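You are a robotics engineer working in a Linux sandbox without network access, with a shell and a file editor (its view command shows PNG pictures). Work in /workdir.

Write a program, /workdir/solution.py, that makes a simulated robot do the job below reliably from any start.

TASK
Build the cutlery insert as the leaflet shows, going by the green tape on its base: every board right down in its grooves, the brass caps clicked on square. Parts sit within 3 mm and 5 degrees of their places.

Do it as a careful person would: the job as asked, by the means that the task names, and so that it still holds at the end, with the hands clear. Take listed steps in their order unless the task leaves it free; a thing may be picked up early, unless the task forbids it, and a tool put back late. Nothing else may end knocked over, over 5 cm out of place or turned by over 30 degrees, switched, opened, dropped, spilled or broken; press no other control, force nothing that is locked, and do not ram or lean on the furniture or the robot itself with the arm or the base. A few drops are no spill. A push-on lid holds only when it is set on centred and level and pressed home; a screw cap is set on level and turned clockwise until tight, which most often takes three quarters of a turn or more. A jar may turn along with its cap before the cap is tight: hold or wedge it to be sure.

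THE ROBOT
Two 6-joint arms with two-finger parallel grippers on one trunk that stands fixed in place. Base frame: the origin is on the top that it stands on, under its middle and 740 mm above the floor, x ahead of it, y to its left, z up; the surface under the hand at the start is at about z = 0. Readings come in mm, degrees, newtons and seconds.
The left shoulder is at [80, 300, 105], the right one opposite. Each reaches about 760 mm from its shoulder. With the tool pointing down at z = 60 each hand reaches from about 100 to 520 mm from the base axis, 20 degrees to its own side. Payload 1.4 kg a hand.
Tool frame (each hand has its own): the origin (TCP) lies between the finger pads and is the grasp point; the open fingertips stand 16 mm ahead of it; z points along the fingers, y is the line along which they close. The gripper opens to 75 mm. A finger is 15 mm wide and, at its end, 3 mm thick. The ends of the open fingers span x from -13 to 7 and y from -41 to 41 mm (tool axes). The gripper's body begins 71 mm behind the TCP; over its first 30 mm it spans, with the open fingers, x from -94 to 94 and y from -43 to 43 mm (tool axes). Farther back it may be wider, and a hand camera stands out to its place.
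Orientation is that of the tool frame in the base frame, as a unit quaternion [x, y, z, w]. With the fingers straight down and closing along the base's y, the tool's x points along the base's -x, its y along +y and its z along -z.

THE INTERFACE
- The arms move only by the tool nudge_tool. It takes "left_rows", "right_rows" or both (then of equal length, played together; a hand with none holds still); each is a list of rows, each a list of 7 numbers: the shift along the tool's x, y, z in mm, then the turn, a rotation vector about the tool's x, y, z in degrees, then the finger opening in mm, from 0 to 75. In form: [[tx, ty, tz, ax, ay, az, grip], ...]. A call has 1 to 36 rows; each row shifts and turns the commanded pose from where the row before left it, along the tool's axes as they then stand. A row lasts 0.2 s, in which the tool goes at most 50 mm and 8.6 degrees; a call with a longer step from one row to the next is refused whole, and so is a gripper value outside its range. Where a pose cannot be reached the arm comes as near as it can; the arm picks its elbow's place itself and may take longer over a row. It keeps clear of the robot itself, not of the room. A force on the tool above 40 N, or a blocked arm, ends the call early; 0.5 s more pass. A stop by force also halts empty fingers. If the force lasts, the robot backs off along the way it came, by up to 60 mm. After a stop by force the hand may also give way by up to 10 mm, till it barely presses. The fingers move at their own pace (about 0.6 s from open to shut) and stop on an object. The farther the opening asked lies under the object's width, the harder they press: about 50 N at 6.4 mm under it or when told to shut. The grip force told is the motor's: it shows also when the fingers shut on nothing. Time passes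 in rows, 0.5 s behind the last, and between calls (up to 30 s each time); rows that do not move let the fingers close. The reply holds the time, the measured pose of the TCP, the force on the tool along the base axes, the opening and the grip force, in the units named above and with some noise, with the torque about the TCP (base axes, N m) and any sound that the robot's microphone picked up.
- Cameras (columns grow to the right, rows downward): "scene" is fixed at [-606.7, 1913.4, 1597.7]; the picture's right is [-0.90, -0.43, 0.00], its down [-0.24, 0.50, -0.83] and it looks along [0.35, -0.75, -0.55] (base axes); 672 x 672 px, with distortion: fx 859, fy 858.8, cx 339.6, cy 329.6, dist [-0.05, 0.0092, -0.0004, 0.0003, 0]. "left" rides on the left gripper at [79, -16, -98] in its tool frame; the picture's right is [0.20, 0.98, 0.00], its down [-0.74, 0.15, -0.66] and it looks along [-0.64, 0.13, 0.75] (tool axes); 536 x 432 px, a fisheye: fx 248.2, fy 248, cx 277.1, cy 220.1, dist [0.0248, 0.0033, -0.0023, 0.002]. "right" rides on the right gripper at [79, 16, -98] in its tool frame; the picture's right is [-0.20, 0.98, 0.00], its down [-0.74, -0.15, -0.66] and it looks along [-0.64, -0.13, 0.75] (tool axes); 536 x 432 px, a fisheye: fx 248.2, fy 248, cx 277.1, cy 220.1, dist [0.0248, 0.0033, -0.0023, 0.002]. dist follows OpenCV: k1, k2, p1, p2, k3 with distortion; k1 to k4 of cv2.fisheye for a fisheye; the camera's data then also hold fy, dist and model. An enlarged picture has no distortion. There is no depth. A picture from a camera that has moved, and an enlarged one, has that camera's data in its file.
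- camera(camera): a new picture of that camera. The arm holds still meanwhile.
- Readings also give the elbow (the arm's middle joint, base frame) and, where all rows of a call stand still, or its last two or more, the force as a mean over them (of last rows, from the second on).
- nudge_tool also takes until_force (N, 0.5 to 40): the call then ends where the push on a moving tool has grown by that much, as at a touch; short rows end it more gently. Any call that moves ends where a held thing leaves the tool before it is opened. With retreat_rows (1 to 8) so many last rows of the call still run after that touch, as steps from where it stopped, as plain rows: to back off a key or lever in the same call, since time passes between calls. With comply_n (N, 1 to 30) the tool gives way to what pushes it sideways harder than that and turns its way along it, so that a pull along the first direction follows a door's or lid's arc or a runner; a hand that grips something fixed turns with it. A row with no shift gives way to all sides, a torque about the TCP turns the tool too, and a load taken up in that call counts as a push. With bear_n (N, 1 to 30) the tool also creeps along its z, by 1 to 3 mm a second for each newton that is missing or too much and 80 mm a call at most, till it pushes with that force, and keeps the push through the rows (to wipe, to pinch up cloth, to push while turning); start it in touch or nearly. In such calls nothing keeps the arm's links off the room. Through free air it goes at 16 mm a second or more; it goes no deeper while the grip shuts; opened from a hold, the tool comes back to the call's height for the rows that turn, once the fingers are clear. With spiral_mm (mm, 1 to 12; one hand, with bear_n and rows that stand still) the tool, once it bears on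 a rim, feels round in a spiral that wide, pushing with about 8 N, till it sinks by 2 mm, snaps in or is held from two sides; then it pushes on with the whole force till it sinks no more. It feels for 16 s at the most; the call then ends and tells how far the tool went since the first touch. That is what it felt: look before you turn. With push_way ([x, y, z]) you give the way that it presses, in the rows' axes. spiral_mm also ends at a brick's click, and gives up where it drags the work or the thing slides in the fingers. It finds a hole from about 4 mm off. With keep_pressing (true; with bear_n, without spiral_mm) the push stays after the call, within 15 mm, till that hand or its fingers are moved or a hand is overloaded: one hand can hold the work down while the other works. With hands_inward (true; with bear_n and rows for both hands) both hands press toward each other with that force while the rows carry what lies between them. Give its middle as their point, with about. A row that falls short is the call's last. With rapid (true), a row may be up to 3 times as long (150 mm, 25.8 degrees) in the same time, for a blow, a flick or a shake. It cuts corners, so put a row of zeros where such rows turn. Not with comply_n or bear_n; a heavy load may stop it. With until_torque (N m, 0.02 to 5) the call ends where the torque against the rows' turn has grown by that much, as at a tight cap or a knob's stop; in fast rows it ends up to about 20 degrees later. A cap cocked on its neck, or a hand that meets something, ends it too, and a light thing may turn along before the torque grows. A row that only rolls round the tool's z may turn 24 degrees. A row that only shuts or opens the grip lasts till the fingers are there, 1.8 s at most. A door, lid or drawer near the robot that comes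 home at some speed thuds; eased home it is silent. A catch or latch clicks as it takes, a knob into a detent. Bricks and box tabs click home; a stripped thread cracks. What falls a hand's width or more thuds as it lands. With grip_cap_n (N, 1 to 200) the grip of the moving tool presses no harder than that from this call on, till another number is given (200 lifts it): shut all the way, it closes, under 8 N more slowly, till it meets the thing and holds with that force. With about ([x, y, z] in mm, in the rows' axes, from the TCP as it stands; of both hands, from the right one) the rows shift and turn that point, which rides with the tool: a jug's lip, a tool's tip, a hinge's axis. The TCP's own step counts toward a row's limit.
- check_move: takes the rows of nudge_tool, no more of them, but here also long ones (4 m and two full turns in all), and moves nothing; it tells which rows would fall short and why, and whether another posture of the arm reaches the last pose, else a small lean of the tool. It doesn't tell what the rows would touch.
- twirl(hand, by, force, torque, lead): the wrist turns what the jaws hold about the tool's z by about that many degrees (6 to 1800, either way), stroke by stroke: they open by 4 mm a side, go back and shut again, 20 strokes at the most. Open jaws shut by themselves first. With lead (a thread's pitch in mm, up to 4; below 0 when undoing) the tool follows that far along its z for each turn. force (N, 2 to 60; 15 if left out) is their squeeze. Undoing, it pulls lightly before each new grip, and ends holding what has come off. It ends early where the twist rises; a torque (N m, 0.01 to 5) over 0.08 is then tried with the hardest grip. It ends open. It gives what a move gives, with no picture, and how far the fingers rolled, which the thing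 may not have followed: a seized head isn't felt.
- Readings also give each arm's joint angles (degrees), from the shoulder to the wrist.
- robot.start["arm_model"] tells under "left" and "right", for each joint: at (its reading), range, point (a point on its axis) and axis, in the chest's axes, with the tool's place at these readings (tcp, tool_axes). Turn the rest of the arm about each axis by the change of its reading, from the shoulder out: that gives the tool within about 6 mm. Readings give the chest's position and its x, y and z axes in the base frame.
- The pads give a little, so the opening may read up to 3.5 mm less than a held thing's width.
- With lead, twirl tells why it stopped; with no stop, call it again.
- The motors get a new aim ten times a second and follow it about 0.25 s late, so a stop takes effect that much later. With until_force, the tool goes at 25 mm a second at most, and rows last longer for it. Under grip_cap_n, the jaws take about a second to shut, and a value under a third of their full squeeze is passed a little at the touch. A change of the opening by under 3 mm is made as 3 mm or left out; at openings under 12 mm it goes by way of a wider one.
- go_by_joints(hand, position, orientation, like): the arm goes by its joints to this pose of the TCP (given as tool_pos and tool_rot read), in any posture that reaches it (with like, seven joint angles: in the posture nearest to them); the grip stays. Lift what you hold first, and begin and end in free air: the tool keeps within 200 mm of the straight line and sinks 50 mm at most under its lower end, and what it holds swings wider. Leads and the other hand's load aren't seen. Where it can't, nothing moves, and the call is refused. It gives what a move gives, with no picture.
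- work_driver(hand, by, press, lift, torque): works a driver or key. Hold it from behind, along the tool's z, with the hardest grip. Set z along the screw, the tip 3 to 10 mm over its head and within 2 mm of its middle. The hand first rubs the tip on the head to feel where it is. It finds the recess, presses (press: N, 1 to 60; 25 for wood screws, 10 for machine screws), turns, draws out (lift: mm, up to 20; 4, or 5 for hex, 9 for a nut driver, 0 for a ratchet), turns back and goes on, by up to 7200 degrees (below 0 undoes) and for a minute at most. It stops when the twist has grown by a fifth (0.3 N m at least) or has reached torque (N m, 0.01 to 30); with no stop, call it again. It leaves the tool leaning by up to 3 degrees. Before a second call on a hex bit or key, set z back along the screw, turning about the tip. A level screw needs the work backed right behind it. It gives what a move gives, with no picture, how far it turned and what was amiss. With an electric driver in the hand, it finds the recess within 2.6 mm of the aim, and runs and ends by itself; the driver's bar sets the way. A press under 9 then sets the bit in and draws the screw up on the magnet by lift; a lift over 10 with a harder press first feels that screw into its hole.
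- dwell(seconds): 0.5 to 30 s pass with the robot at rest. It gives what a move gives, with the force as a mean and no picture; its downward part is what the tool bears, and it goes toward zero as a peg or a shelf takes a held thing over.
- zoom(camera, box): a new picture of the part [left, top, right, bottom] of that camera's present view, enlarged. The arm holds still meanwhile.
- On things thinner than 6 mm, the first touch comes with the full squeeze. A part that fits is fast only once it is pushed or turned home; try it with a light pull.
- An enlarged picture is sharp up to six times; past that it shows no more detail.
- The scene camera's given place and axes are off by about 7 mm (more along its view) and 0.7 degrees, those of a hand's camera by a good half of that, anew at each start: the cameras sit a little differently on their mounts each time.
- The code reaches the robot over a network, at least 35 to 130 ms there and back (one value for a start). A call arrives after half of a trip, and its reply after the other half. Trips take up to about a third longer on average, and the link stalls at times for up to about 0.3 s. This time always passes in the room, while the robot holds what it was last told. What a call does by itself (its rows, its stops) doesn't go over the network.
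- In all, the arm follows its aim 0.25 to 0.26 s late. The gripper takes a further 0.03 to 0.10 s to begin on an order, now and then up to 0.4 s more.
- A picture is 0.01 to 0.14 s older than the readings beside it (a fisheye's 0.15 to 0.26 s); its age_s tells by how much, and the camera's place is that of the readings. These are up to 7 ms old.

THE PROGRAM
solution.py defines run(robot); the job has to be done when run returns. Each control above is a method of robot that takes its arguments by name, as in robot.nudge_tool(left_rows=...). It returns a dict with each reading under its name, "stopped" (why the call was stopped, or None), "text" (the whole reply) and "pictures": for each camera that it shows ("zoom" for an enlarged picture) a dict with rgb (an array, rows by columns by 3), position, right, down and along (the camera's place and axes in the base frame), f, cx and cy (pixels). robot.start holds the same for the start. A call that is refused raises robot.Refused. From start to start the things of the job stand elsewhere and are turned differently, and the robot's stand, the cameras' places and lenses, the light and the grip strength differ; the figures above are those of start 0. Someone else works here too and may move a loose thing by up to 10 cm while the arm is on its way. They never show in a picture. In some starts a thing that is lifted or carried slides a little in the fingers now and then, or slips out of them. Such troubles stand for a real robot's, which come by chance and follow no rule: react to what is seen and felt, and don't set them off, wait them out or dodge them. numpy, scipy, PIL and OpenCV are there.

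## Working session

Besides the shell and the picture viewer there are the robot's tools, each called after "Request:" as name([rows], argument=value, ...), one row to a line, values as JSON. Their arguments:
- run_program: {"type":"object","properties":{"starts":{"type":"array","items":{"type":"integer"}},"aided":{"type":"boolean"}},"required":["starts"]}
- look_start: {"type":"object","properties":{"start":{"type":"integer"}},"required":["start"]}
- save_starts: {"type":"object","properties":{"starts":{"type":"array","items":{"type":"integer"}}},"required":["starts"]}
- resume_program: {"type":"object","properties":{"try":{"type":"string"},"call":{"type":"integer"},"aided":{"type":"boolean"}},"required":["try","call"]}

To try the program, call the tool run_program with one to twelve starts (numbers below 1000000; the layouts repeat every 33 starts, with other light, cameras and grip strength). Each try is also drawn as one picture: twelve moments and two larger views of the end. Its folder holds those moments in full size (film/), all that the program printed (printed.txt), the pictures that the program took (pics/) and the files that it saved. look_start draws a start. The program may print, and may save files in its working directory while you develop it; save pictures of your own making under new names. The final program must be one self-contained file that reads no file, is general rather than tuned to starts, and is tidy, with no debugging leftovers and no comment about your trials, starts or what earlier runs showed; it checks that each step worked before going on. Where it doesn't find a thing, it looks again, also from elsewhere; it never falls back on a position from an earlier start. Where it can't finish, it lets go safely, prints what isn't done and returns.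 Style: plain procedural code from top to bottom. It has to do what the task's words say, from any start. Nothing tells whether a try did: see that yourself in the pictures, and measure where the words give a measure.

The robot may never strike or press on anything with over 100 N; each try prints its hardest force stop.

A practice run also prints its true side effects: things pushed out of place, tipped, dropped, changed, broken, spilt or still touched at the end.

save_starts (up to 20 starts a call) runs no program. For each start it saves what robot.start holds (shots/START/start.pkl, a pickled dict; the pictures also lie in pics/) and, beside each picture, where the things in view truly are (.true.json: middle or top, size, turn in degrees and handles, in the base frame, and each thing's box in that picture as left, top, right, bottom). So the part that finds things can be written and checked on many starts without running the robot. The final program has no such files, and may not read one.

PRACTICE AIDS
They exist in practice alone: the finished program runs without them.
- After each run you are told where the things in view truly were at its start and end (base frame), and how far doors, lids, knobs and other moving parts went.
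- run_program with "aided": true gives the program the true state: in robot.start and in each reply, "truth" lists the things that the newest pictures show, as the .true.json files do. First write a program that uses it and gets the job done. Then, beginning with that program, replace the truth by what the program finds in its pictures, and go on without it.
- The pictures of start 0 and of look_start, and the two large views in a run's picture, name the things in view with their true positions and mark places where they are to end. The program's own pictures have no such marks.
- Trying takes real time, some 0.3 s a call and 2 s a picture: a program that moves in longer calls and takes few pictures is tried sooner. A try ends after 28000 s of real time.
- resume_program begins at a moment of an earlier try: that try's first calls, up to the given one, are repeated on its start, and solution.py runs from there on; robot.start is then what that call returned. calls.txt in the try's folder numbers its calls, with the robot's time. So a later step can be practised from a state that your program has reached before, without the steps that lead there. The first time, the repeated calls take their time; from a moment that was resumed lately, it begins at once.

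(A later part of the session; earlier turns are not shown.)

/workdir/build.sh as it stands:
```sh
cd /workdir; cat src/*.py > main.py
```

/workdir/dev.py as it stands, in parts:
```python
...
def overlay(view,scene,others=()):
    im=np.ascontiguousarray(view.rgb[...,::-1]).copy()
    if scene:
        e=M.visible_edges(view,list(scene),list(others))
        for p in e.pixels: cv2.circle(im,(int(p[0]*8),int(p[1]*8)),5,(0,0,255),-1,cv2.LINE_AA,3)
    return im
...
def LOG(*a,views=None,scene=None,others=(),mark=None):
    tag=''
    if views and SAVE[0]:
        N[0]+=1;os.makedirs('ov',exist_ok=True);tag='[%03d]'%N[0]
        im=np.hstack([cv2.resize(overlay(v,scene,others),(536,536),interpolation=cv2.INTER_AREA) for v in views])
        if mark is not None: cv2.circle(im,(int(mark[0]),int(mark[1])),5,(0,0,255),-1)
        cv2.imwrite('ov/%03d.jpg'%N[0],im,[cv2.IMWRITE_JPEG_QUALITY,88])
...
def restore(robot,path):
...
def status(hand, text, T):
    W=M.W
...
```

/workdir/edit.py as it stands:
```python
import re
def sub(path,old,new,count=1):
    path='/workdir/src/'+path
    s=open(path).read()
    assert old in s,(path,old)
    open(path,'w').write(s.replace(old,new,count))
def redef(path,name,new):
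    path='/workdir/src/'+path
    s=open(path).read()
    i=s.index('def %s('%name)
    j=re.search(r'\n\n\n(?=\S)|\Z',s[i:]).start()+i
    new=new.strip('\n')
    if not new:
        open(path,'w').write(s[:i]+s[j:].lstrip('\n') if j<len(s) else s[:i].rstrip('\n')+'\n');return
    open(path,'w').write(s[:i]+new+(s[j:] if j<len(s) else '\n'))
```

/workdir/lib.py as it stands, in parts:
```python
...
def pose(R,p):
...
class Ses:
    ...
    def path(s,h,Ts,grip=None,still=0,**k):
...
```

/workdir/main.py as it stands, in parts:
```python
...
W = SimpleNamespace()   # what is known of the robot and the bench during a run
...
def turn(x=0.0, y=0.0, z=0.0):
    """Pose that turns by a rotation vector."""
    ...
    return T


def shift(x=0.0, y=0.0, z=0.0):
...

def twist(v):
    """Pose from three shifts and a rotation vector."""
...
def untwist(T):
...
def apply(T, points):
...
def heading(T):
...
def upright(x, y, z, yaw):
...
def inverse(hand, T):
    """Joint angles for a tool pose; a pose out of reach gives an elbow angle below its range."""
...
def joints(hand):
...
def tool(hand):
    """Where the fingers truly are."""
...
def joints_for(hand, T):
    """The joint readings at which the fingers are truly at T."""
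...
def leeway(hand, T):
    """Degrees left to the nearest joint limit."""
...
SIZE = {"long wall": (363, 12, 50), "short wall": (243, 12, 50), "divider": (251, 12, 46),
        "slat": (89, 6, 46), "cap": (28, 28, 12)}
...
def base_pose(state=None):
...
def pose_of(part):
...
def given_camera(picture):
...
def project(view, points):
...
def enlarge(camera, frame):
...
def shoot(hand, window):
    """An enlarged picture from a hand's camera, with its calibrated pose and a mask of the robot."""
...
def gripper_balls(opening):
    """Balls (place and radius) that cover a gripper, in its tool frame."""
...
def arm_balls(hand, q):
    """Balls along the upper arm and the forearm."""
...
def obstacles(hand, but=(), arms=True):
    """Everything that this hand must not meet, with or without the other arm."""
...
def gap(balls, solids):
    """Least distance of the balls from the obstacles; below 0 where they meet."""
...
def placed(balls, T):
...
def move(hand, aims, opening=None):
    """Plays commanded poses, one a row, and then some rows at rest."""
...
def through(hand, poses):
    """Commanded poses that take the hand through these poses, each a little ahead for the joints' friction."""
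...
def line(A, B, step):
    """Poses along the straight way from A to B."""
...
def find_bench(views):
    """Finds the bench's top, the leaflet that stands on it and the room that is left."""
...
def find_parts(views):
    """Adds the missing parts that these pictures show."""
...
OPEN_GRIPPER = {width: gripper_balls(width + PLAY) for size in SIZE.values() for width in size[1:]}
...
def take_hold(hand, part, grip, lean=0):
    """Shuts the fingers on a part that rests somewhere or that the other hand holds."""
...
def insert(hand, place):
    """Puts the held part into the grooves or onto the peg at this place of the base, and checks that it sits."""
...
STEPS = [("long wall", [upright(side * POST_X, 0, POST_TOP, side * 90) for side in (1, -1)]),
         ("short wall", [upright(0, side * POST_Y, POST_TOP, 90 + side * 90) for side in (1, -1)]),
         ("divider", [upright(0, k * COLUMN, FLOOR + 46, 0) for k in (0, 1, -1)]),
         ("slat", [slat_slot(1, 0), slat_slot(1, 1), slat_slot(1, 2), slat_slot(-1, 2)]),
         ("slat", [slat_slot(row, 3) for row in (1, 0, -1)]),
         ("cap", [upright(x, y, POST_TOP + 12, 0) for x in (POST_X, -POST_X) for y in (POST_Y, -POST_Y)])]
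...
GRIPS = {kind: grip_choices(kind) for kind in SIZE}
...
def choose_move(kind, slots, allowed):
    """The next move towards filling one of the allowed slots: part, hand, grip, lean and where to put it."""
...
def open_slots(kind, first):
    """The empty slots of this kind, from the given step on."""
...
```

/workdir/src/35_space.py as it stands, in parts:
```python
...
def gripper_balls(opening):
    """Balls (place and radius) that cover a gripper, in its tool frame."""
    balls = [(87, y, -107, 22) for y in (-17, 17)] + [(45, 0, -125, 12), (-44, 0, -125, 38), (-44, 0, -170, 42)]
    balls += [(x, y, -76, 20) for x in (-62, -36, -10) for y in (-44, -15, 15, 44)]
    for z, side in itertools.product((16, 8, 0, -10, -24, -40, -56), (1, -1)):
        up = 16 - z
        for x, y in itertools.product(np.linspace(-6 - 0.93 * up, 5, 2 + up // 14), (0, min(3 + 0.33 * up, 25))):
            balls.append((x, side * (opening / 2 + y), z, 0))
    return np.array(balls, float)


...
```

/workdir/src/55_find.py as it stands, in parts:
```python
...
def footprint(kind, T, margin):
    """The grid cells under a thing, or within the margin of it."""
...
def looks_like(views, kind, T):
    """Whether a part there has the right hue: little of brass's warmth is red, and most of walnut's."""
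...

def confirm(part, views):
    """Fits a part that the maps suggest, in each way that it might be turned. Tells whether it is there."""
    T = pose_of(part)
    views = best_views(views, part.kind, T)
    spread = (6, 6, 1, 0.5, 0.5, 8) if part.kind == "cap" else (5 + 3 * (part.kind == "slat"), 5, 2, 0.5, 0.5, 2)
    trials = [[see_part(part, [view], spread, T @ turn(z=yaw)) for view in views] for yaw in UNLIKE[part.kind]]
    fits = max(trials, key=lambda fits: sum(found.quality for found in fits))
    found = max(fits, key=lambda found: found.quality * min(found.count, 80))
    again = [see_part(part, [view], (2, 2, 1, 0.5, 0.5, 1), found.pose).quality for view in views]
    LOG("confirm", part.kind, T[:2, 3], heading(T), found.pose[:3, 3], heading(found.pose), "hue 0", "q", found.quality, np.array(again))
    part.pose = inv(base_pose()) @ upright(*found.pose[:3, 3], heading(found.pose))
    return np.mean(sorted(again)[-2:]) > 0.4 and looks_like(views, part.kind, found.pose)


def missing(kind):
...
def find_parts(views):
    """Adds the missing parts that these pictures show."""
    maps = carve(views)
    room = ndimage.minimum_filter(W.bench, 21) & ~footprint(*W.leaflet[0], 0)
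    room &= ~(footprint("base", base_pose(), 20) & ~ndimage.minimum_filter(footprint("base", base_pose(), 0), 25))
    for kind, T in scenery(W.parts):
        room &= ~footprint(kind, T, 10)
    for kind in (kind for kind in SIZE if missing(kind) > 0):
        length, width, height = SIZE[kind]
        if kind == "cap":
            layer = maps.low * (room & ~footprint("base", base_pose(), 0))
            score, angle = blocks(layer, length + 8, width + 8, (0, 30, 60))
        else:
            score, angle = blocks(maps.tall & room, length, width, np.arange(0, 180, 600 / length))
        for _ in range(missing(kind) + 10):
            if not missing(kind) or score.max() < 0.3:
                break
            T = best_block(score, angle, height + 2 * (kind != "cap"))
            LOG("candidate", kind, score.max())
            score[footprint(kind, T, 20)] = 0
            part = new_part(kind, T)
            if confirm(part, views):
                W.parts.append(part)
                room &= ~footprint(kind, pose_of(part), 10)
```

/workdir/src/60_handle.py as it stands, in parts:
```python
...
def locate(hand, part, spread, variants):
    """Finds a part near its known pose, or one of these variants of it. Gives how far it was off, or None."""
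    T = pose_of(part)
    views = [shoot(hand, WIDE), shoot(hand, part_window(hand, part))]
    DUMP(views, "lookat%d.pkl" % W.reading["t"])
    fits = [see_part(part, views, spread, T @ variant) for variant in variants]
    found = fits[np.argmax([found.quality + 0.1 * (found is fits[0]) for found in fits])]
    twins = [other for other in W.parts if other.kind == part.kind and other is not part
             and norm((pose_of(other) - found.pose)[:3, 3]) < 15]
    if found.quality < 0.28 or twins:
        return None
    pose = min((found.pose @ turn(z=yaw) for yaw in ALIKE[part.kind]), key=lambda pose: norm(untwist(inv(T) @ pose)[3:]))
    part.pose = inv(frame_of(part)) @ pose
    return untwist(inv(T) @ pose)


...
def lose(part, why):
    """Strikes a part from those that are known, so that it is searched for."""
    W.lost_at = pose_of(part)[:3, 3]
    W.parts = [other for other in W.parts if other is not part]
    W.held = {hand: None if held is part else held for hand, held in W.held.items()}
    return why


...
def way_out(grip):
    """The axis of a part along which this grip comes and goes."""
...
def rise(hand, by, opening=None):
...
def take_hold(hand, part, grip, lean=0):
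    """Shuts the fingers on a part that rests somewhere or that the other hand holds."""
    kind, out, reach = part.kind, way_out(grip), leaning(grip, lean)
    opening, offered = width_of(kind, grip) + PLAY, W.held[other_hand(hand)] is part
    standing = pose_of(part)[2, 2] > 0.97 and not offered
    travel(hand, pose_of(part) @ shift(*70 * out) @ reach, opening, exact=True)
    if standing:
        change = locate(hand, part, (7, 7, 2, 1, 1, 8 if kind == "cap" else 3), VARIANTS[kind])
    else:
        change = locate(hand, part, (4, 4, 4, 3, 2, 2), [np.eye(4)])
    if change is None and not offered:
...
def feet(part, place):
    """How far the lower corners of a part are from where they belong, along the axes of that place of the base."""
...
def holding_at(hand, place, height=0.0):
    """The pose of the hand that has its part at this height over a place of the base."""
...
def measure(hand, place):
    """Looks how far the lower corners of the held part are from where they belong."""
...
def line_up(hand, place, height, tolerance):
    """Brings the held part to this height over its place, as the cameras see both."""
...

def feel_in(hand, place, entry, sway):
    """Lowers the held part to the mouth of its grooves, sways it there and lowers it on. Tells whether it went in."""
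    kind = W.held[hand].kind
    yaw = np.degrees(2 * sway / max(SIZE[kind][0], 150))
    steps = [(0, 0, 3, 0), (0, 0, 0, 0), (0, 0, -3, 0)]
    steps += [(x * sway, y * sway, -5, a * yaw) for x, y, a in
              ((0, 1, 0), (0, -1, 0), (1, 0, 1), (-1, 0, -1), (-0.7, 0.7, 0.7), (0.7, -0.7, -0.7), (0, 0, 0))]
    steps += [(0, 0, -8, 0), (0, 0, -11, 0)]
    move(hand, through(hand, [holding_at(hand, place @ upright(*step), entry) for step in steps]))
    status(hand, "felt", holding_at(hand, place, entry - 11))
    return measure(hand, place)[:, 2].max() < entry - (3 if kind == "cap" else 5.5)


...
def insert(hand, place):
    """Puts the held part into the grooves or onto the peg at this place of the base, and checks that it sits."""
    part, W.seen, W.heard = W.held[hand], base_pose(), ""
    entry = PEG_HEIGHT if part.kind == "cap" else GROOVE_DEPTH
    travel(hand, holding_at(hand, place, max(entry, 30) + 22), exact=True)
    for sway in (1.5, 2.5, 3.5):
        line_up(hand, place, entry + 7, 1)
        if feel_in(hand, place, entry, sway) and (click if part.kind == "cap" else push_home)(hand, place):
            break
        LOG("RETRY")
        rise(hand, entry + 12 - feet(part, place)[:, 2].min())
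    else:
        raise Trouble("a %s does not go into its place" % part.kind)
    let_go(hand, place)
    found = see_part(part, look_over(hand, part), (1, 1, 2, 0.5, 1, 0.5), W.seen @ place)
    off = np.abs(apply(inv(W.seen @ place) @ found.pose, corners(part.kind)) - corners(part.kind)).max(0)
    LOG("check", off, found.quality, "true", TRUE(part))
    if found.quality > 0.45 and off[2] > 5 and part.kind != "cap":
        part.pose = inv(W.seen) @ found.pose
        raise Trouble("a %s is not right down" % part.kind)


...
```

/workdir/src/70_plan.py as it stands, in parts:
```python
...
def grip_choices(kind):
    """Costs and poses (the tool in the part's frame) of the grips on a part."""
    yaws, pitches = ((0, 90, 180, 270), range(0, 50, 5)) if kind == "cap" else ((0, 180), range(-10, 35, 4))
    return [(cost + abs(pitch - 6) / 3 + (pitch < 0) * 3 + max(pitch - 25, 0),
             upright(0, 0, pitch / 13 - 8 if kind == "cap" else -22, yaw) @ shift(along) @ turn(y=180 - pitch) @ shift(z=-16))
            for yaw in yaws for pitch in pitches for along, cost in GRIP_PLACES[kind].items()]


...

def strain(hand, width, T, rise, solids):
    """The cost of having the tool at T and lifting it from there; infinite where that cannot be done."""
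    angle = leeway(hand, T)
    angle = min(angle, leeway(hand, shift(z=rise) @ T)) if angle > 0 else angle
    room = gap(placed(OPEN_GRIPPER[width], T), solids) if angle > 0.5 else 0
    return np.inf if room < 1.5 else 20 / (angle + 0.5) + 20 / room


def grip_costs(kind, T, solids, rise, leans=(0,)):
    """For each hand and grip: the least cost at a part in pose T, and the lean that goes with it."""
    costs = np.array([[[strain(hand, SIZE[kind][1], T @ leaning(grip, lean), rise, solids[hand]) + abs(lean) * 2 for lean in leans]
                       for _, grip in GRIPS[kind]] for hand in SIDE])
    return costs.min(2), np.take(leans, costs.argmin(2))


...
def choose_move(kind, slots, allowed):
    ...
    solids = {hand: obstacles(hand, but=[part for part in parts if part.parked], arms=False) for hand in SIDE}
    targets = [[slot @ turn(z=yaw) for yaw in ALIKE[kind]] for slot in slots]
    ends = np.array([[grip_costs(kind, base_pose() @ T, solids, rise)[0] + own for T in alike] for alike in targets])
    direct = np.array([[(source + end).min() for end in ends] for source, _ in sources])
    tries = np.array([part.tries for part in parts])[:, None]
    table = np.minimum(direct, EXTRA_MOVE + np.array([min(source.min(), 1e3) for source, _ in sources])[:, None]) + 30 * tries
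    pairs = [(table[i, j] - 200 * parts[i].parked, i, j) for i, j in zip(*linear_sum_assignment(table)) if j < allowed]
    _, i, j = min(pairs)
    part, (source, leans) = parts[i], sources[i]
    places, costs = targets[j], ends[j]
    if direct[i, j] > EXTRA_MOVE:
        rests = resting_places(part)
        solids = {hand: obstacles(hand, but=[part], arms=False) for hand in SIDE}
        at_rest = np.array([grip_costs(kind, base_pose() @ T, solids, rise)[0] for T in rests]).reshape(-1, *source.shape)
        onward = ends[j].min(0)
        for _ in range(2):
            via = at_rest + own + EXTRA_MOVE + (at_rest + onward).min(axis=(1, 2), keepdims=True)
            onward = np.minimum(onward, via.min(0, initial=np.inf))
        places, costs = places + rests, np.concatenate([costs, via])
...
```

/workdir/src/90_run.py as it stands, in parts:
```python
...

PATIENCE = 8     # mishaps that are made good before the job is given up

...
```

View /tmp/m.jpg

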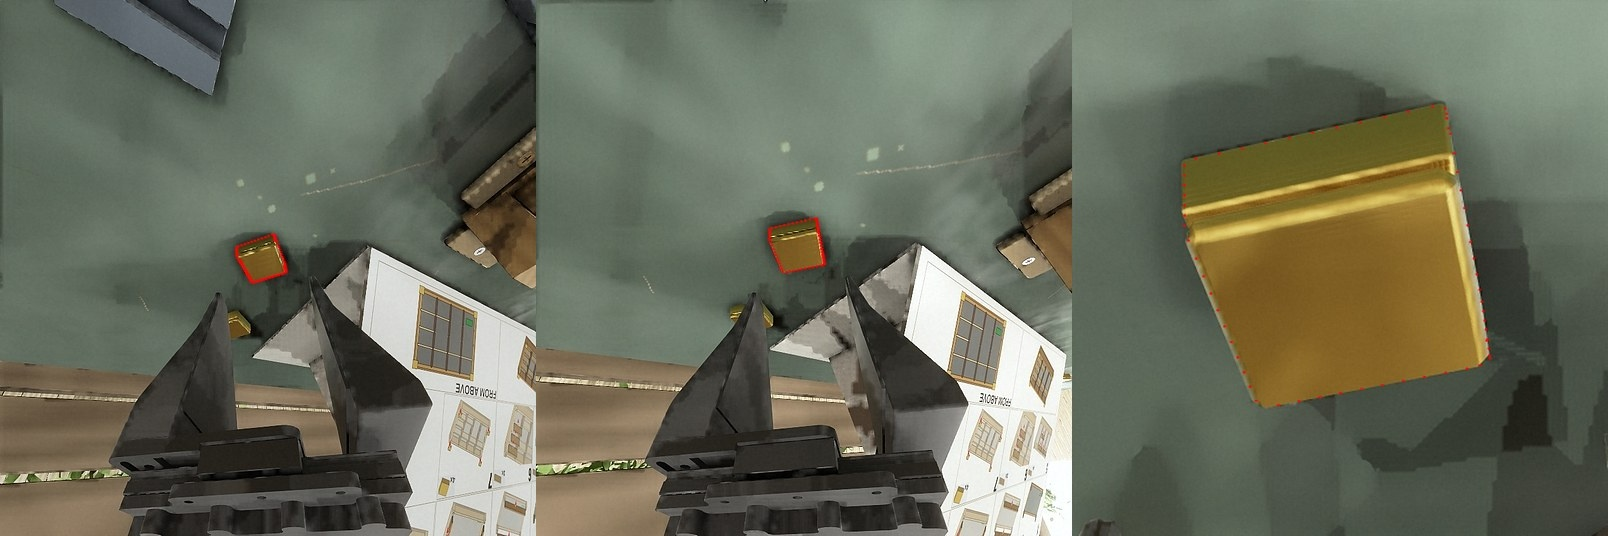

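```bash
cd /workdir && cat > /tmp/c1.py <<'E'
import sys; sys.path.insert(0,'/workdir')
import os,glob,time; os.makedirs('/tmp/w',exist_ok=True); os.chdir('/tmp/w')
import main as M, dev, pickle, numpy as np, cv2
from main import *
vars(W).update(pickle.load(open('/workdir/runs/024_start3/ck/0895.pkl','rb')))
print('leaflet',untwist(W.leaflet[0][1]),heading(W.leaflet[0][1]),'base',W.state[:3])
views,truth,d=pickle.load(open(sorted(glob.glob('/workdir/runs/024_start3/dump/lookat172*'))[-1],'rb')); vars(W).update(d)
part=min((p for p in W.parts if p.kind=='cap'),key=lambda p:norm(pose_of(p)[:2,3]-(567,-151)))
T=shift(z=-32)@tool('right'); print(untwist(T),joints('right'),joints_for('right',T))
S=obstacles('right',but=[part],arms=False); b=placed(gripper_balls(48),T)
print([round(gap(b,(S[0][i:i+1],S[1][i:i+1])),1) for i in range(len(S[0]))])
im=dev.overlay(views[0],W.leaflet,[]); 
views2,_,d2=pickle.load(open(sorted(glob.glob('/workdir/runs/024_start3/dump/lookat171*'))[-1],'rb'))
cv2.imwrite('/tmp/m.jpg',np.hstack([im,dev.overlay(views2[0],W.leaflet,[])]))
vars(W).update(pickle.load(open('/workdir/runs/024_start6/ck/0820.pkl','rb')))
print('leaflet',untwist(W.leaflet[0][1]),heading(W.leaflet[0][1]),'base',W.state[:3], W.shoulder)
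part=[p for p in W.parts if not p.slot][0]; P=pose_of(part); print(P[:3,3],heading(P))
S=obstacles('left',but=[part],arms=False)
for c,g in GRIPS['cap']:
    T=P@g; b=placed(OPEN_GRIPPER[28],T)
    gs=[gap(b,(S[0][i:i+1],S[1][i:i+1])) for i in range(len(S[0]))]
    if leeway('left',T)>-8: print(round(heading(T)),round(np.degrees(np.arcsin(g[2,0]))),'lee %.1f %.1f'%(leeway('left',T),leeway('left',shift(z=14)@T)),'gap %.1f'%min(gs[1:]),np.argmin(gs[1:])+1-len(gs),'floor %.1f'%gs[0],joints_for('left',T))
E
python3 /tmp/c1.py; grep leaflet runs/024_start*/log.txt | sed 's/ sd \[[^]]*\]//' | cut -c1-200
```

```text
leaflet [531.29 137.67  -0.64  -0.06  32.12  -0.11] -0.14492832530592023 base [337.31 160.9    1.82]
[ 566.79 -149.06   19.93  -64.6   147.61   11.68] [ 14.2  59.5  31.4  73.6  79.9 -31.4] [ 14.2   57.09  43.33  64.06  79.91 -31.47]
[np.float64(3.1), np.float64(443.1), np.float64(535.5), np.float64(337.6), np.float64(108.1), np.float64(428.6), np.float64(436.9), np.float64(87.4), np.float64(94.6), np.float64(530.4), np.float64(540.9), np.float64(286.0), np.float64(296.4), np.float64(302.2), np.float64(101.9), np.float64(346.5), np.float64(173.6), np.float64(145.1), np.float64(214.3), np.float64(290.0), np.float64(294.6), np.float64(373.6), np.float64(242.5), np.float64(617.3), np.float64(704.2), np.float64(35.0), np.float64(104.7), np.float64(437.7), np.float64(257.6), np.float64(190.9), np.float64(15.3), np.float64(21.7), np.float64(171.1)]
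leaflet [519.49 200.59   0.16  -1.97  30.57   7.74] 7.975174867276708 base [334.21 252.88   1.08] {'left': array([ 60., 300., 105.]), 'right': array([  60., -300.,  105.])}
[569.94 564.59  11.25] 44.671252040555004
-135 -25 lee 2.2 -10.5 gap -2.6 -4 floor 3.1 [-25.06  66.43  26.22  62.25  98.68  17.31]
-135 -30 lee 25.2 21.9 gap -9.8 -4 floor 3.1 [-24.51  55.18  49.21  45.74 100.36  17.11]
-135 -35 lee 38.5 36.1 gap -13.3 -4 floor 3.1 [-23.93  48.92  62.49  33.94 102.07  16.75]
-135 -40 lee 48.9 47.0 gap -14.2 -28 floor 3.1 [-23.35  44.34  72.9   23.3  103.79  16.23]
-135 -45 lee 57.7 56.0 gap -16.3 -28 floor 3.2 [-22.76  40.87  81.68  13.14 105.5   15.54]
runs/024_start3/log.txt:117  leaflet share 0.79 n 268 [531.57 135.35  -0.81] -0.28 [(0.79), (0.2), (0.21), (0.1)]
runs/024_start3/log.txt:246  leaflet share 0.78 n 165 [531.29 137.67  -0.64] -0.09 [(0.78), (0.29), (0.11), (0.28)]
runs/024_start6/log.txt:122  leaflet share 0.71 n 253 [516.37 183.6    0.57] 6.01 [(0.71), (0.22), (0.1), (0.07)]
runs/024_start6/log.txt:245  leaflet share 0.78 n 253 [519.49 200.59   0.16] 7.89 [(0.78), (0.23), (0.09), (0.15)]
```

View /tmp/m.jpg

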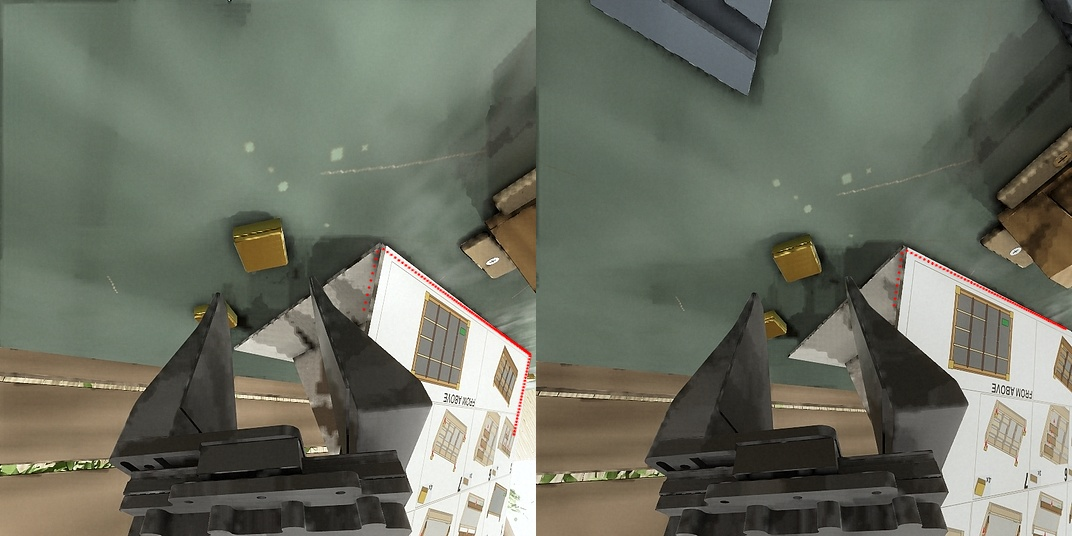

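```bash
cd /workdir && cat > /tmp/c2.py <<'E'
exec(open('/tmp/c1.py').read().split("S=obstacles")[0])
P=pose_of(part)
q0=joints_for('right',T); 
for dl in ([-9.08,1.2,-8.84,-0.27,-1.7,-0.44],):
    q1=joints_for('right',T@twist(dl)); print('dq',q1-q0,'torque',np.radians(q1-q0)*STIFFNESS, 'world',(T@twist(dl)-T)[:3,3])
print('lag',W.lag,'aim-read',inverse('right',W.aim['right'])-joints('right'))
print('line',[np.round(joints_for('right',X),1) for X in line(tool('right'),T,5)])
print(arm_balls('right',q0)[[4,9,11]], apply(T,[(79,16,-98),(-94,0,-71),(-75,49,-50),(-75,-49,-50)]))
E
python3 /tmp/c2.py; ls runs/024_start3; python3 -c "
import cv2
im=cv2.imread('runs/024_start3/film/10_1562s.png');print(im.shape)"
```

```text
leaflet [531.29 137.67  -0.64  -0.06  32.12  -0.11] -0.14492832530592023 base [337.31 160.9    1.82]
[ 566.79 -149.06   19.93  -64.6   147.61   11.68] [ 14.2  59.5  31.4  73.6  79.9 -31.4] [ 14.2   57.09  43.33  64.06  79.91 -31.47]
dq [ 0.09 -0.44 -1.53  0.59 -1.06 -0.09] torque [ 0.12 -0.62 -2.13  0.09 -0.17 -0.01] world [ 2.84  4.81 11.44]
lag {'left': array([ 0.08, -0.44,  0.07,  0.04, -0.01,  0.19]), 'right': array([-0.03,  0.08, -0.38,  0.06,  0.  ,  0.21])} aim-read [-0.02  0.24 -0.54  0.11  0.02  0.11]
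line [array([ 14.2,  58.9,  33.7,  71.9,  79.9, -31.5]), array([ 14.2,  58.4,  35.7,  70.4,  79.9, -31.5]), array([ 14.2,  58. ,  37.5,  69. ,  79.9, -31.5]), array([ 14.2,  57.7,  39.1,  67.7,  79.9, -31.5]), array([ 14.2,  57.4,  40.6,  66.4,  79.9, -31.5]), array([ 14.2,  57.2,  42. ,  65.2,  79.9, -31.5]), array([ 14.2,  57.1,  43.3,  64.1,  79.9, -31.5])]
[[ 294.16 -240.71  248.52   48.  ]
 [ 538.33 -178.91  263.19   48.  ]
 [ 557.52 -174.05  191.88   48.  ]] [[ 481.88 -217.66   84.63]
 [ 610.14 -102.42  119.04]
 [ 566.92  -76.91   92.87]
 [ 638.93 -143.38   92.66]]
calls.txt
ck
dump
film
film.png
log.txt
ov
pics
printed.txt
solution.py
(400, 640, 3)
```

```bash
cd /workdir && cp -r src src_024 && python3 - <<'E'
from edit import *
# clearances
redef('35_space.py','gap','''
def gaps(balls, solids):
    """Least distance of the balls from each obstacle; below 0 where they meet."""
    ways, halves = solids
    beyond = np.abs(balls[:, :3] @ ways[:, :3, :3].transpose(0, 2, 1) + ways[:, None, :3, 3]) - halves[:, None]
    return (norm(np.maximum(beyond, 0), axis=2) + np.minimum(beyond.max(2), 0) - balls[:, 3]).min(1)


def gap(balls, solids):
    return gaps(balls, solids).min()
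''')
sub('35_space.py','''[(45, 0, -125, 12), (-44, 0, -125, 38), (-44, 0, -170, 42)]''','''[(45, 0, -125, 12), (-44, 0, -125, 42), (-44, 0, -170, 42)]''')
sub('35_space.py','''for y in (-44, -15, 15, 44)]
''','''for y in (-44, -15, 15, 44)] + [(-74, y, -84, 20) for y in (-20, 20)]
''')
redef('70_plan.py','strain','''
def strain(hand, width, T, rise, solids):
    """The cost of having the tool at T and lifting it from there; infinite where that cannot be done."""
    angle = leeway(hand, T)
    angle = min(angle, leeway(hand, shift(z=rise) @ T)) if angle > 0 else angle
    rooms = np.sort(gaps(placed(OPEN_GRIPPER[width], T), solids))[:2] if angle > 0.5 else np.zeros(2)
    return np.inf if rooms[0] < 1.5 else 20 / (angle + 0.5) + (20, 60) @ (1 / rooms)
''')
redef('70_plan.py','leaning','''
def leaning(kind, grip, lean):
    """The grip leant sideways about the fingertips, or on a cap turned askew; the part will follow as the fingers shut."""
    tips, axis = apply(grip, (0, 0, 8)), np.array((0, 0, 1) if kind == "cap" else (grip[1, 1], -grip[0, 1], 0))
    return shift(*tips) @ turn(*lean * axis) @ shift(*-tips) @ grip
''')
sub('70_plan.py','T @ leaning(grip, lean)','T @ leaning(kind, grip, lean)')
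sub('80_mend.py','T @ leaning(grip, lean)','T @ leaning(kind, grip, lean)')
sub('60_handle.py','way_out(grip), leaning(grip, lean)','way_out(grip), leaning(kind, grip, lean)')
sub('70_plan.py','''    part, (source, leans) = parts[i], sources[i]
''','''    part, (source, leans) = parts[i], sources[i]
    source = source + W.chance.uniform(0, 6 * part.tries, source.shape)
''')
sub('70_plan.py','range(0, 50, 5)) if kind == "cap"','range(0, 49, 3)) if kind == "cap"')
# insertion
redef('60_handle.py','feel_in','''
def feel_in(hand, place, entry, sway):
    """Lowers the held part to the mouth of its grooves, sways it there and lowers it on."""
    kind = W.held[hand].kind
    yaw = np.degrees(2 * sway / max(SIZE[kind][0], 150))
    steps = [(0, 0, 3, 0), (0, 0, 0, 0), (0, 0, -3, 0)]
    steps += [(x * sway, y * sway, -5, a * yaw) for x, y, a in
              ((0, 1, 0), (0, -1, 0), (1, 0, 1), (-1, 0, -1), (-0.7, 0.7, 0.7), (0.7, -0.7, -0.7), (0, 0, 0))]
    steps += [(0, 0, -depth, 0) for depth in range(7, 17 if SIZE[kind][0] < 100 else 14, 3)]
    move(hand, through(hand, [holding_at(hand, place @ upright(*step), entry) for step in steps]))
    status(hand, "felt", holding_at(hand, place, entry + steps[-1][2]))
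''')
sub('60_handle.py','''    for sway in (1.5, 2.5, 3.5):
        line_up(hand, place, entry + 7, 1)
        if feel_in(hand, place, entry, sway) and (click if part.kind == "cap" else push_home)(hand, place):
            break
        LOG("RETRY")
        rise(hand, entry + 12 - feet(part, place)[:, 2].min())
''','''    drift = np.zeros(2)
    for sway in (2, 2.5, 3.5, 4.5):
        line_up(hand, place, entry + 7, 1)
        feel_in(hand, place @ shift(*-drift), entry, sway)
        off = measure(hand, place)
        if off[:, 2].max() < entry - (3 if part.kind == "cap" else 5.5):
            if (click if part.kind == "cap" else push_home)(hand, place):
                break
        else:
            drift = np.clip(drift + 0.8 * off[:, :2].mean(0), -2.5, 2.5)
        LOG("RETRY", drift)
        rise(hand, entry + 12 - feet(part, place)[:, 2].min())
''')
# finding
sub('55_find.py','''in each way that it might be turned. Tells whether it is there."""''','''in each way that it might be turned. From 0 to 1: how sure it is there."""''')
sub('55_find.py','''    return np.mean(sorted(again)[-2:]) > 0.4 and looks_like(views, part.kind, found.pose)''','''    return np.mean(sorted(again)[-2:]) * (not has_twin(part, found.pose) and looks_like(views, part.kind, found.pose))''')
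sub('55_find.py','''def confirm(''','''def has_twin(part, T):
    """Whether another part of this kind is known to be at T."""
    return any(other.kind == part.kind and other is not part and norm((pose_of(other) - T)[:3, 3]) < 15 for other in W.parts)


def forget(part):
    W.parts = [other for other in W.parts if other is not part]


def confirm(''')
sub('55_find.py','~footprint(*W.leaflet[0], 0)','~footprint(*W.leaflet[0], 10)')
sub('55_find.py','''        for _ in range(missing(kind) + 10):
            if not missing(kind) or score.max() < 0.3:
                break
''','''        wanted, rated = missing(kind), []
        for _ in range(wanted + 10):
            if sum(rating > 0.6 for rating, _ in rated) == wanted or score.max() < 0.3:
                break
''')
sub('55_find.py','''            if confirm(part, views):
                W.parts.append(part)
                room &= ~footprint(kind, pose_of(part), 10)
''','''            if (rating := confirm(part, views)) > 0.4:
                W.parts.append(part)
                rated.append((rating, part))
        for rank, (_, part) in enumerate(sorted(rated, key=lambda each: -each[0])):
            if rank < wanted:
                room &= ~footprint(kind, pose_of(part), 10)
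            else:
                forget(part)
''')
sub('60_handle.py','''    twins = [other for other in W.parts if other.kind == part.kind and other is not part
             and norm((pose_of(other) - found.pose)[:3, 3]) < 15]
    if found.quality < 0.28 or twins:''','''    if found.quality < 0.28 or has_twin(part, found.pose):''')
sub('60_handle.py','''    W.parts = [other for other in W.parts if other is not part]
    W.held''','''    forget(part)
    W.held''')
sub('90_run.py','PATIENCE = 8 ','PATIENCE = 30')
E
sh build.sh; cat /tmp/t6.sh; cat /tmp/t6.py 2>/dev/null | head -30; ls runs/*/dump/survey.pkl runs/*/survey.pkl 2>/dev/null
```

```text
F=(/workdir/runs/01[67]*/survey.pkl /workdir/runs/*/dump/survey.pkl); n=${#F[@]}; h=$(((n-1)/2)); (OMP_NUM_THREADS=1 python /tmp/t6.py ${F[@]:0:$h} > /tmp/a.txt 2>&1 &  OMP_NUM_THREADS=1 python /tmp/t6.py ${F[@]:$h} > /tmp/b.txt 2>&1; wait); cat /tmp/a.txt /tmp/b.txt
import sys; sys.path.insert(0,'/workdir')
import main,pickle,cv2,numpy as np,dev,os,time
from main import *
os.makedirs('/tmp/o/%d'%len(sys.argv),exist_ok=True);os.chdir('/tmp/o/%d'%len(sys.argv));open('log.txt','w');dev.SAVE[0]=False
NAME={'long oak wall':'long wall','short oak wall':'short wall','walnut divider':'divider','beech slat':'slat','brass corner cap':'cap'}
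for f in sys.argv[1:]:
    V,TR,Wd=pickle.load(open(f,'rb'))
    vars(W).update(Wd);W.reading={};W.parts=[];W.tint=getattr(W,'tint',{})
    dev.LOG('=====',f)
    t=time.time();find_bench(V);find_parts(V)
    B=upright(340,[t for t in TR if 'slat' in t['name']][0]['centre'][1]+395,0,0)
    out=[]
    for p in W.parts:
        T=B@p.pose;c=[t for t in TR if NAME.get(t['name'])==p.kind]
        t0=min(c,key=lambda t:norm(T[:2,3]-t['centre'][:2]));m=90 if p.kind=='cap' else 180
        out.append('%s%.0f/%.0f%s'%(p.kind[0:2],norm(T[:2,3]-t0['centre'][:2]),abs((heading(T)-t0['yaw']+m/2)%m-m/2),'F' if 'wall' in p.kind and abs(heading(T))>90 else ''))
    print(f.split('/')[3],'%.0fs'%(time.time()-t),{k:missing(k) for k in SIZE if missing(k)},*out)
runs/014_start17/survey.pkl
runs/014_start19/survey.pkl
runs/015_start10/survey.pkl
runs/016_start10/survey.pkl
runs/016_start17/survey.pkl
runs/016_start7/survey.pkl
runs/017_start2/survey.pkl
runs/017_start7/survey.pkl
runs/021_start2/dump/survey.pkl
runs/021_start3/dump/survey.pkl
runs/022_start0/dump/survey.pkl
runs/022_start5/dump/survey.pkl
runs/024_start3/dump/survey.pkl
runs/024_start6/dump/survey.pkl
```

```bash
cd /workdir && cat > /tmp/dry.py <<'E'
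import sys; sys.path.insert(0,'/workdir')
import main,pickle,cv2,numpy as np,dev,os,time,copy
from main import *
os.makedirs('/tmp/o/d',exist_ok=True);os.chdir('/tmp/o/d');open('log.txt','w');dev.SAVE[0]=False
rng=np.random.default_rng(0)
def go(steps):
    out=[]
    for step in steps:
        kind=STEPS[step][0]
        while any(s==step for s,_ in open_slots(kind,step)):
            slots=open_slots(kind,step)
            try: plan=choose_move(kind,[STEPS[s][1][k] for s,k in slots],sum(s==step for s,_ in slots))
            except Trouble as t: return out+['FAIL %s %s'%(t,[np.round([*pose_of(p)[:2,3],heading(pose_of(p))]).tolist() for p in W.parts if p.kind==kind and not p.slot])]
            plan.part.pose=plan.place; plan.part.parked=plan.slot is None
            if plan.slot is not None: plan.part.slot=slots[plan.slot]
            out.append(kind[:2]+plan.hand[0].upper()+('*' if plan.slot is None else '')+(str(plan.lean) if plan.lean else ''))
            if len(out)>40: return out+['LOOP']
    return out
for f in sys.argv[1:]:
    V,TR,Wd=pickle.load(open(f,'rb'))
    vars(W).update(Wd);W.parts=[];W.tint=getattr(W,'tint',{});W.chance=np.random.default_rng(0)
    t=time.time();find_bench(V);find_parts(V)
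    print(f.split('/')[3],{k:missing(k) for k in SIZE if missing(k)},'leaf',np.round((inv(base_pose())@W.leaflet[0][1])[:2,3]),round(heading(W.leaflet[0][1])),'caps',[np.round(p.pose[:2,3]).astype(int).tolist() for p in W.parts if p.kind=='cap'])
    print('  ',*go(range(5)),flush=True)
    keep=copy.deepcopy(W.parts)
    for k in range(4):
        W.parts=copy.deepcopy(keep)
        for p in W.parts:
            if p.kind=='cap': p.pose=p.pose@turn(z=22.5*k)
        print('    ',*go([5]),flush=True)
E
(OMP_NUM_THREADS=1 nohup python3 /tmp/dry.py /workdir/runs/01[67]*/survey.pkl /workdir/runs/*/dump/survey.pkl > /tmp/dry.txt 2>&1 &) ; cat > solution.py <<'E'
import sys; sys.path.insert(0,'/workdir')
import main,pickle,cv2
from main import *
import dev
from dev import LOG
def snap(name,pt,r=70):
    lens=W.lens['scene'];whole=SimpleNamespace(pose=given_camera(lens),f=lens['f'],centre=np.array([lens['cx'],lens['cy']]))
    p=project(whole,np.array([pt],float))[0]
    cv2.imwrite(name+'.jpg',enlarge('scene',np.clip([*(p-r),*(p+r)],0,672)).rgb[...,::-1])
def run(robot):
    dev.restore(robot,'/workdir/runs/024_start3/ck/0895.pkl'); W.mishaps=0
    h='right'
    part=min((p for p in W.parts if p.kind=='cap'),key=lambda p:norm(pose_of(p)[:2,3]-(567,-151)))
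    def g(pitch): return min((upright(0,0,pitch/13-8,yaw)@turn(y=180-pitch)@shift(z=-16) for yaw in (0,90,180,270)),key=lambda g:abs(heading(pose_of(part)@g)+135))
    try: take_hold(h,part,g(20)); LOG('held ok')
    except Trouble as t:
        LOG('T',t,W.reading['text'],'aim',inverse(h,W.aim[h]),'q',joints(h))
        snap('blocked',tool(h)[:3,3]+(0,0,90),60)
        cv2.imwrite('hand.jpg',shoot(h,(0,0.1,1.3)).rgb[...,::-1])
        W.reading=W.robot.dwell(seconds=3); LOG('dwell',joints(h),W.reading[h+'_contact_force'],W.reading[h+'_ft_torque'])
        A=W.aim[h]
        for dz in (-5,-10):
            move(h,[shift(z=dz)@A]); LOG('more',tool(h)[:3,3],joints(h)-inverse(h,W.aim[h]),W.reading[h+'_contact_force'],W.reading[h+'_ft_torque'])
    move(h,[],48); W.held[h]=None; rise(h,70)
E
```

```text
(no output)
```

Request:
resume_program(try="024_start3", call=895, aided=true)

```text
start 3: the program crashed; ended at 1712 s after 0 calls; force stops 0; side effects: none; picture: runs/025_start3/film.png
truly, at the start (base frame, mm): long oak wall middle [365.0, 412.0, 29.0], turned 0.0 degrees; short oak wall middle [320.0, 498.0, 29.0], turned 0.0 degrees; long oak wall middle [365.0, 455.0, 29.0], turned 0.0 degrees; short oak wall middle [320.0, 541.0, 29.0], turned 0.0 degrees; walnut divider middle [147.0, 627.0, 23.0], turned -1.0 degrees; walnut divider middle [320.0, -112.0, 27.0], turned 0.0 degrees; walnut divider middle [320.0, -155.0, 27.0], turned 0.0 degrees; beech slat middle [210.0, -245.0, 27.0], turned -90.0 degrees; beech slat middle [254.0, -245.0, 27.0], turned -90.0 degrees; beech slat middle [298.0, -245.0, 27.0], turned -90.0 degrees; beech slat middle [342.0, -245.0, 27.0], turned -90.0 degrees; beech slat middle [386.0, -245.0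, 27.0], turned -90.0 degrees; beech slat middle [430.0, -245.0, 27.0], turned -90.0 degrees; beech slat middle [474.0, -245.0, 27.0], turned -90.0 degrees; brass corner cap middle [594.0, 529.0, 6.0], turned -152.0 degrees; brass corner cap middle [564.0, 614.0, 6.0], turned 12.0 degrees
truly, at the end (base frame, mm): long oak wall middle [467.0, 150.0, 33.0], turned 90.0 degrees; short oak wall middle [340.0, -38.0, 33.0], turned 0.0 degrees; long oak wall middle [211.0, 150.0, 33.0], turned -90.0 degrees; short oak wall middle [339.0, 338.0, 33.0], turned -180.0 degrees; walnut divider middle [339.0, 244.0, 31.0], turned 0.0 degrees; walnut divider middle [340.0, 150.0, 31.0], turned 0.0 degrees; walnut divider middle [339.0, 56.0, 31.0], turned 0.0 degrees; beech slat middle [399.0, 197.0, 31.0], turned -90.0 degrees; beech slat middle [399.0, 291.0, 31.0], turned -90.0 degrees; beech slat middle [280.0, 9.0, 31.0], turned -90.0 degrees; beech slat middle [340.0, 9.0, 31.0], turned -90.0 degrees; beech slat middle [279.0, 104.0, 31.0], turned -90.0 degrees; beech slat middle [399.0, 102.0, 31.0], turned -90.0 degrees; beech slat middle [399.0, 9.0, 31.0], turned -90.0 degrees; brass corner cap middle [594.0, 529.0, 6.0], turned -152.0 degrees; brass corner cap middle [564.0, 614.0, 6.0], turned 12.0 degrees
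Traceback (most recent call last):
  File "solution.py", line 15, in run
    try: take_hold(h,part,g(20)); LOG('held ok')
         ~~~~~~~~~^^^^^^^^^^^^^^
  File "/workdir/main.py", line 1544, in take_hold
    kind, out, reach = part.kind, way_out(grip), leaning(kind, grip, lean)
                                                         ^^^^
UnboundLocalError: cannot access local variable 'kind' where it is not associated with a value
```

```bash
cd /workdir; cat runs/025_start3/log.txt | grep -v "part cap" | cut -c1-420 | head -40; cat /tmp/dry.txt; cd runs/025_start3; python3 /workdir/mont.py /tmp/m.jpg 2 1 blocked.jpg hand.jpg
```

```text
Traceback (most recent call last):
  File "/tmp/dry.py", line 22, in <module>
    t=time.time();find_bench(V);find_parts(V)
                  ~~~~~~~~~~^^^
  File "/workdir/main.py", line 1090, in find_bench
    LOG("leaflet", found, found.pose[:3, 3], heading(found.pose), [round(f.share, 2) for f in fits])
    ~~~^^^^^^^^^^^^^^^^^^^^^^^^^^^^^^^^^^^^^^^^^^^^^^^^^^^^^^^^^^^^^^^^^^^^^^^^^^^^^^^^^^^^^^^^^^^^^
  File "/workdir/dev.py", line 23, in LOG
    with open('log.txt','a') as f: print('%.0f'%M.W.reading.get('t',0),tag,*[fmt(x) for x in a],file=f)
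                                                ^^^^^^^^^^^
AttributeError: 'types.SimpleNamespace' object has no attribute 'reading'cat: runs/025_start3/log.txt: No such file or directory
[ WARN:0@0.015] global loadsave.cpp:275 findDecoder imread_('blocked.jpg'): can't open/read file: check file path/integrity
[ WARN:0@0.015] global loadsave.cpp:275 findDecoder imread_('hand.jpg'): can't open/read file: check file path/integrity
Traceback (most recent call last):
  File "/workdir/mont.py", line 10, in <module>
    H=max(i.shape[0] for i in ims);W=max(i.shape[1] for i in ims)
  File "/workdir/mont.py", line 10, in <genexpr>
    H=max(i.shape[0] for i in ims);W=max(i.shape[1] for i in ims)
          ^^^^^^^
AttributeError: 'NoneType' object has no attribute 'shape'
```

```bash
cd /workdir && python3 - <<'E'
from edit import *
sub('60_handle.py','way_out(grip), leaning(kind, grip, lean)','way_out(grip), leaning(part.kind, grip, lean)')
E
sh build.sh; python3 -m pyflakes main.py 2>&1 | head -3; sed -i 's/vars(W).update(Wd);W.parts/vars(W).update(Wd);W.reading=Wd.get("reading",{"left_opening":75});W.parts/' /tmp/dry.py; (OMP_NUM_THREADS=1 nohup python3 /tmp/dry.py /workdir/runs/01[67]*/survey.pkl /workdir/runs/*/dump/survey.pkl > /tmp/dry.txt 2>&1 &); sleep 20; cat /tmp/dry.txt
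```

```text
python3.13: No module named pyflakes
```

Request:
resume_program(try="024_start3", call=895, aided=true)

```text
start 3: the program ran to its end; ended at 1733 s after 14 calls; force stops 0; side effects: none; picture: runs/026_start3/film.png
truly, at the start (base frame, mm): long oak wall middle [365.0, 412.0, 29.0], turned 0.0 degrees; short oak wall middle [320.0, 498.0, 29.0], turned 0.0 degrees; long oak wall middle [365.0, 455.0, 29.0], turned 0.0 degrees; short oak wall middle [320.0, 541.0, 29.0], turned 0.0 degrees; walnut divider middle [147.0, 627.0, 23.0], turned -1.0 degrees; walnut divider middle [320.0, -112.0, 27.0], turned 0.0 degrees; walnut divider middle [320.0, -155.0, 27.0], turned 0.0 degrees; beech slat middle [210.0, -245.0, 27.0], turned -90.0 degrees; beech slat middle [254.0, -245.0, 27.0], turned -90.0 degrees; beech slat middle [298.0, -245.0, 27.0], turned -90.0 degrees; beech slat middle [342.0, -245.0, 27.0], turned -90.0 degrees; beech slat middle [386.0, -245.0, 27.0], turned -90.0 degrees; beech slat middle [430.0, -245.0, 27.0], turned -90.0 degrees; beech slat middle [474.0, -245.0, 27.0], turned -90.0 degrees; brass corner cap middle [594.0, 529.0, 6.0], turned -152.0 degrees; brass corner cap middle [564.0, 614.0, 6.0], turned 12.0 degrees
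truly, at the end (base frame, mm): long oak wall middle [467.0, 150.0, 33.0], turned 90.0 degrees; short oak wall middle [340.0, -38.0, 33.0], turned 0.0 degrees; long oak wall middle [211.0, 150.0, 33.0], turned -90.0 degrees; short oak wall middle [339.0, 338.0, 33.0], turned -180.0 degrees; walnut divider middle [339.0, 244.0, 31.0], turned 0.0 degrees; walnut divider middle [340.0, 150.0, 31.0], turned 0.0 degrees; walnut divider middle [339.0, 56.0, 31.0], turned 0.0 degrees; beech slat middle [399.0, 197.0, 31.0], turned -90.0 degrees; beech slat middle [399.0, 291.0, 31.0], turned -90.0 degrees; beech slat middle [280.0, 9.0, 31.0], turned -90.0 degrees; beech slat middle [340.0, 9.0, 31.0], turned -90.0 degrees; beech slat middle [279.0, 104.0, 31.0], turned -90.0 degrees; beech slat middle [399.0, 102.0, 31.0], turned -90.0 degrees; beech slat middle [399.0, 9.0, 31.0], turned -90.0 degrees; brass corner cap middle [594.0, 529.0, 6.0], turned -152.0 degrees; brass corner cap middle [564.0, 614.0, 6.0], turned 12.0 degrees
```

```bash
cd /workdir; cat runs/026_start3/log.txt | grep -v "part cap" | cut -c1-420 | head -40; cat /tmp/dry.txt; cd runs/026_start3; python3 /workdir/mont.py /tmp/m.jpg 2 1 blocked.jpg hand.jpg
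```

```text
1723  down [-7.59  1.21 -8.36 -0.91 -1.03 -0.39] F [-0.1 -0.5  1.1] 48.10 
1723  T the fingers did not get down beside a cap t: 1723.3
left_tool_pos: [106.8, 552.0, 249.4]
left_tool_rot: [-0.626, 0.749, 0.138, 0.169]
left_contact_force: [0.0, 0.2, -1.7]
left_mean force: [0.07, 0.25, 0.23]
left_ft_torque: [-0.02, 0.05, 0.01]
left_opening: 26.0
left_gripper_force: 0.0
left_joint angles: [-79.7, -10.4, 0.0, 85.5, 79.7, 89.9, 0.2]
left_elbow: [55.0, 273.1, 365.0]
right_tool_pos: [566.6, -160.2, 28.6]
right_tool_rot: [-0.39, 0.905, 0.065, 0.158]
right_contact_force: [-0.1, -0.5, 1.1]
right_mean force: [0.38, 0.0, 0.94]
right_ft_torque: [0.07, -0.09, 0.05]
right_opening: 48.1
right_gripper_force: 0.3
right_joint angles: [14.7, 56.2, 0.0, 43.4, 63.4, 80.0, -30.5]
right_elbow: [290.9, -238.9, 252.0]
right joints allow a turn about the tool's z of: [150.0, -80.0]
chest position: [-0.1, 0.0, 105.1]
chest axes: [[1.0, 0.0, 0.0], [0.0, 1.0, 0.0], [0.0, 0.0, 1.0]] aim [ 14.72  56.46  45.02  62.18  80.99 -30.28] q [ 14.7  56.2  43.4  63.4  80.  -30.5]
1727  dwell [ 14.7  56.2  43.4  63.4  80.  -30.5] [-1.3, -0.8, 1.5] [0.13, -0.08, 0.08]
1728  more [ 567.95 -143.38   21.71] [-0.12 -0.6  -0.66  0.61 -1.29 -0.42] [-0.1, -0.1, 1.6] [0.1, -0.08, 0.0]
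1729  more [ 568.01 -143.     17.12] [-0.12 -0.69 -0.53  0.56 -1.59 -0.52] [0.0, 0.6, 1.8] [0.12, -0.09, 0.09]
016_start10 {} leaf [218.  17.] 5 caps [[189, -246], [236, 448], [116, -287], [226, 351]]
   loL loL shL shL* shL diL diR diR slR slR slR slR* slL slR slR slR
     caR caL caR caL
     caR caL caL caR
     caR caL caL caR
     caR caL caR caL
016_start17 {} leaf [182.   3.] -2 caps [[159, 376], [154, -272], [188, 447], [309, -277]]
   loR loR shR shR diR diL24 diR* diR slR slR slR slR slR slR slR
     caL caR caL caR16
     caL caR caL caR-8
```

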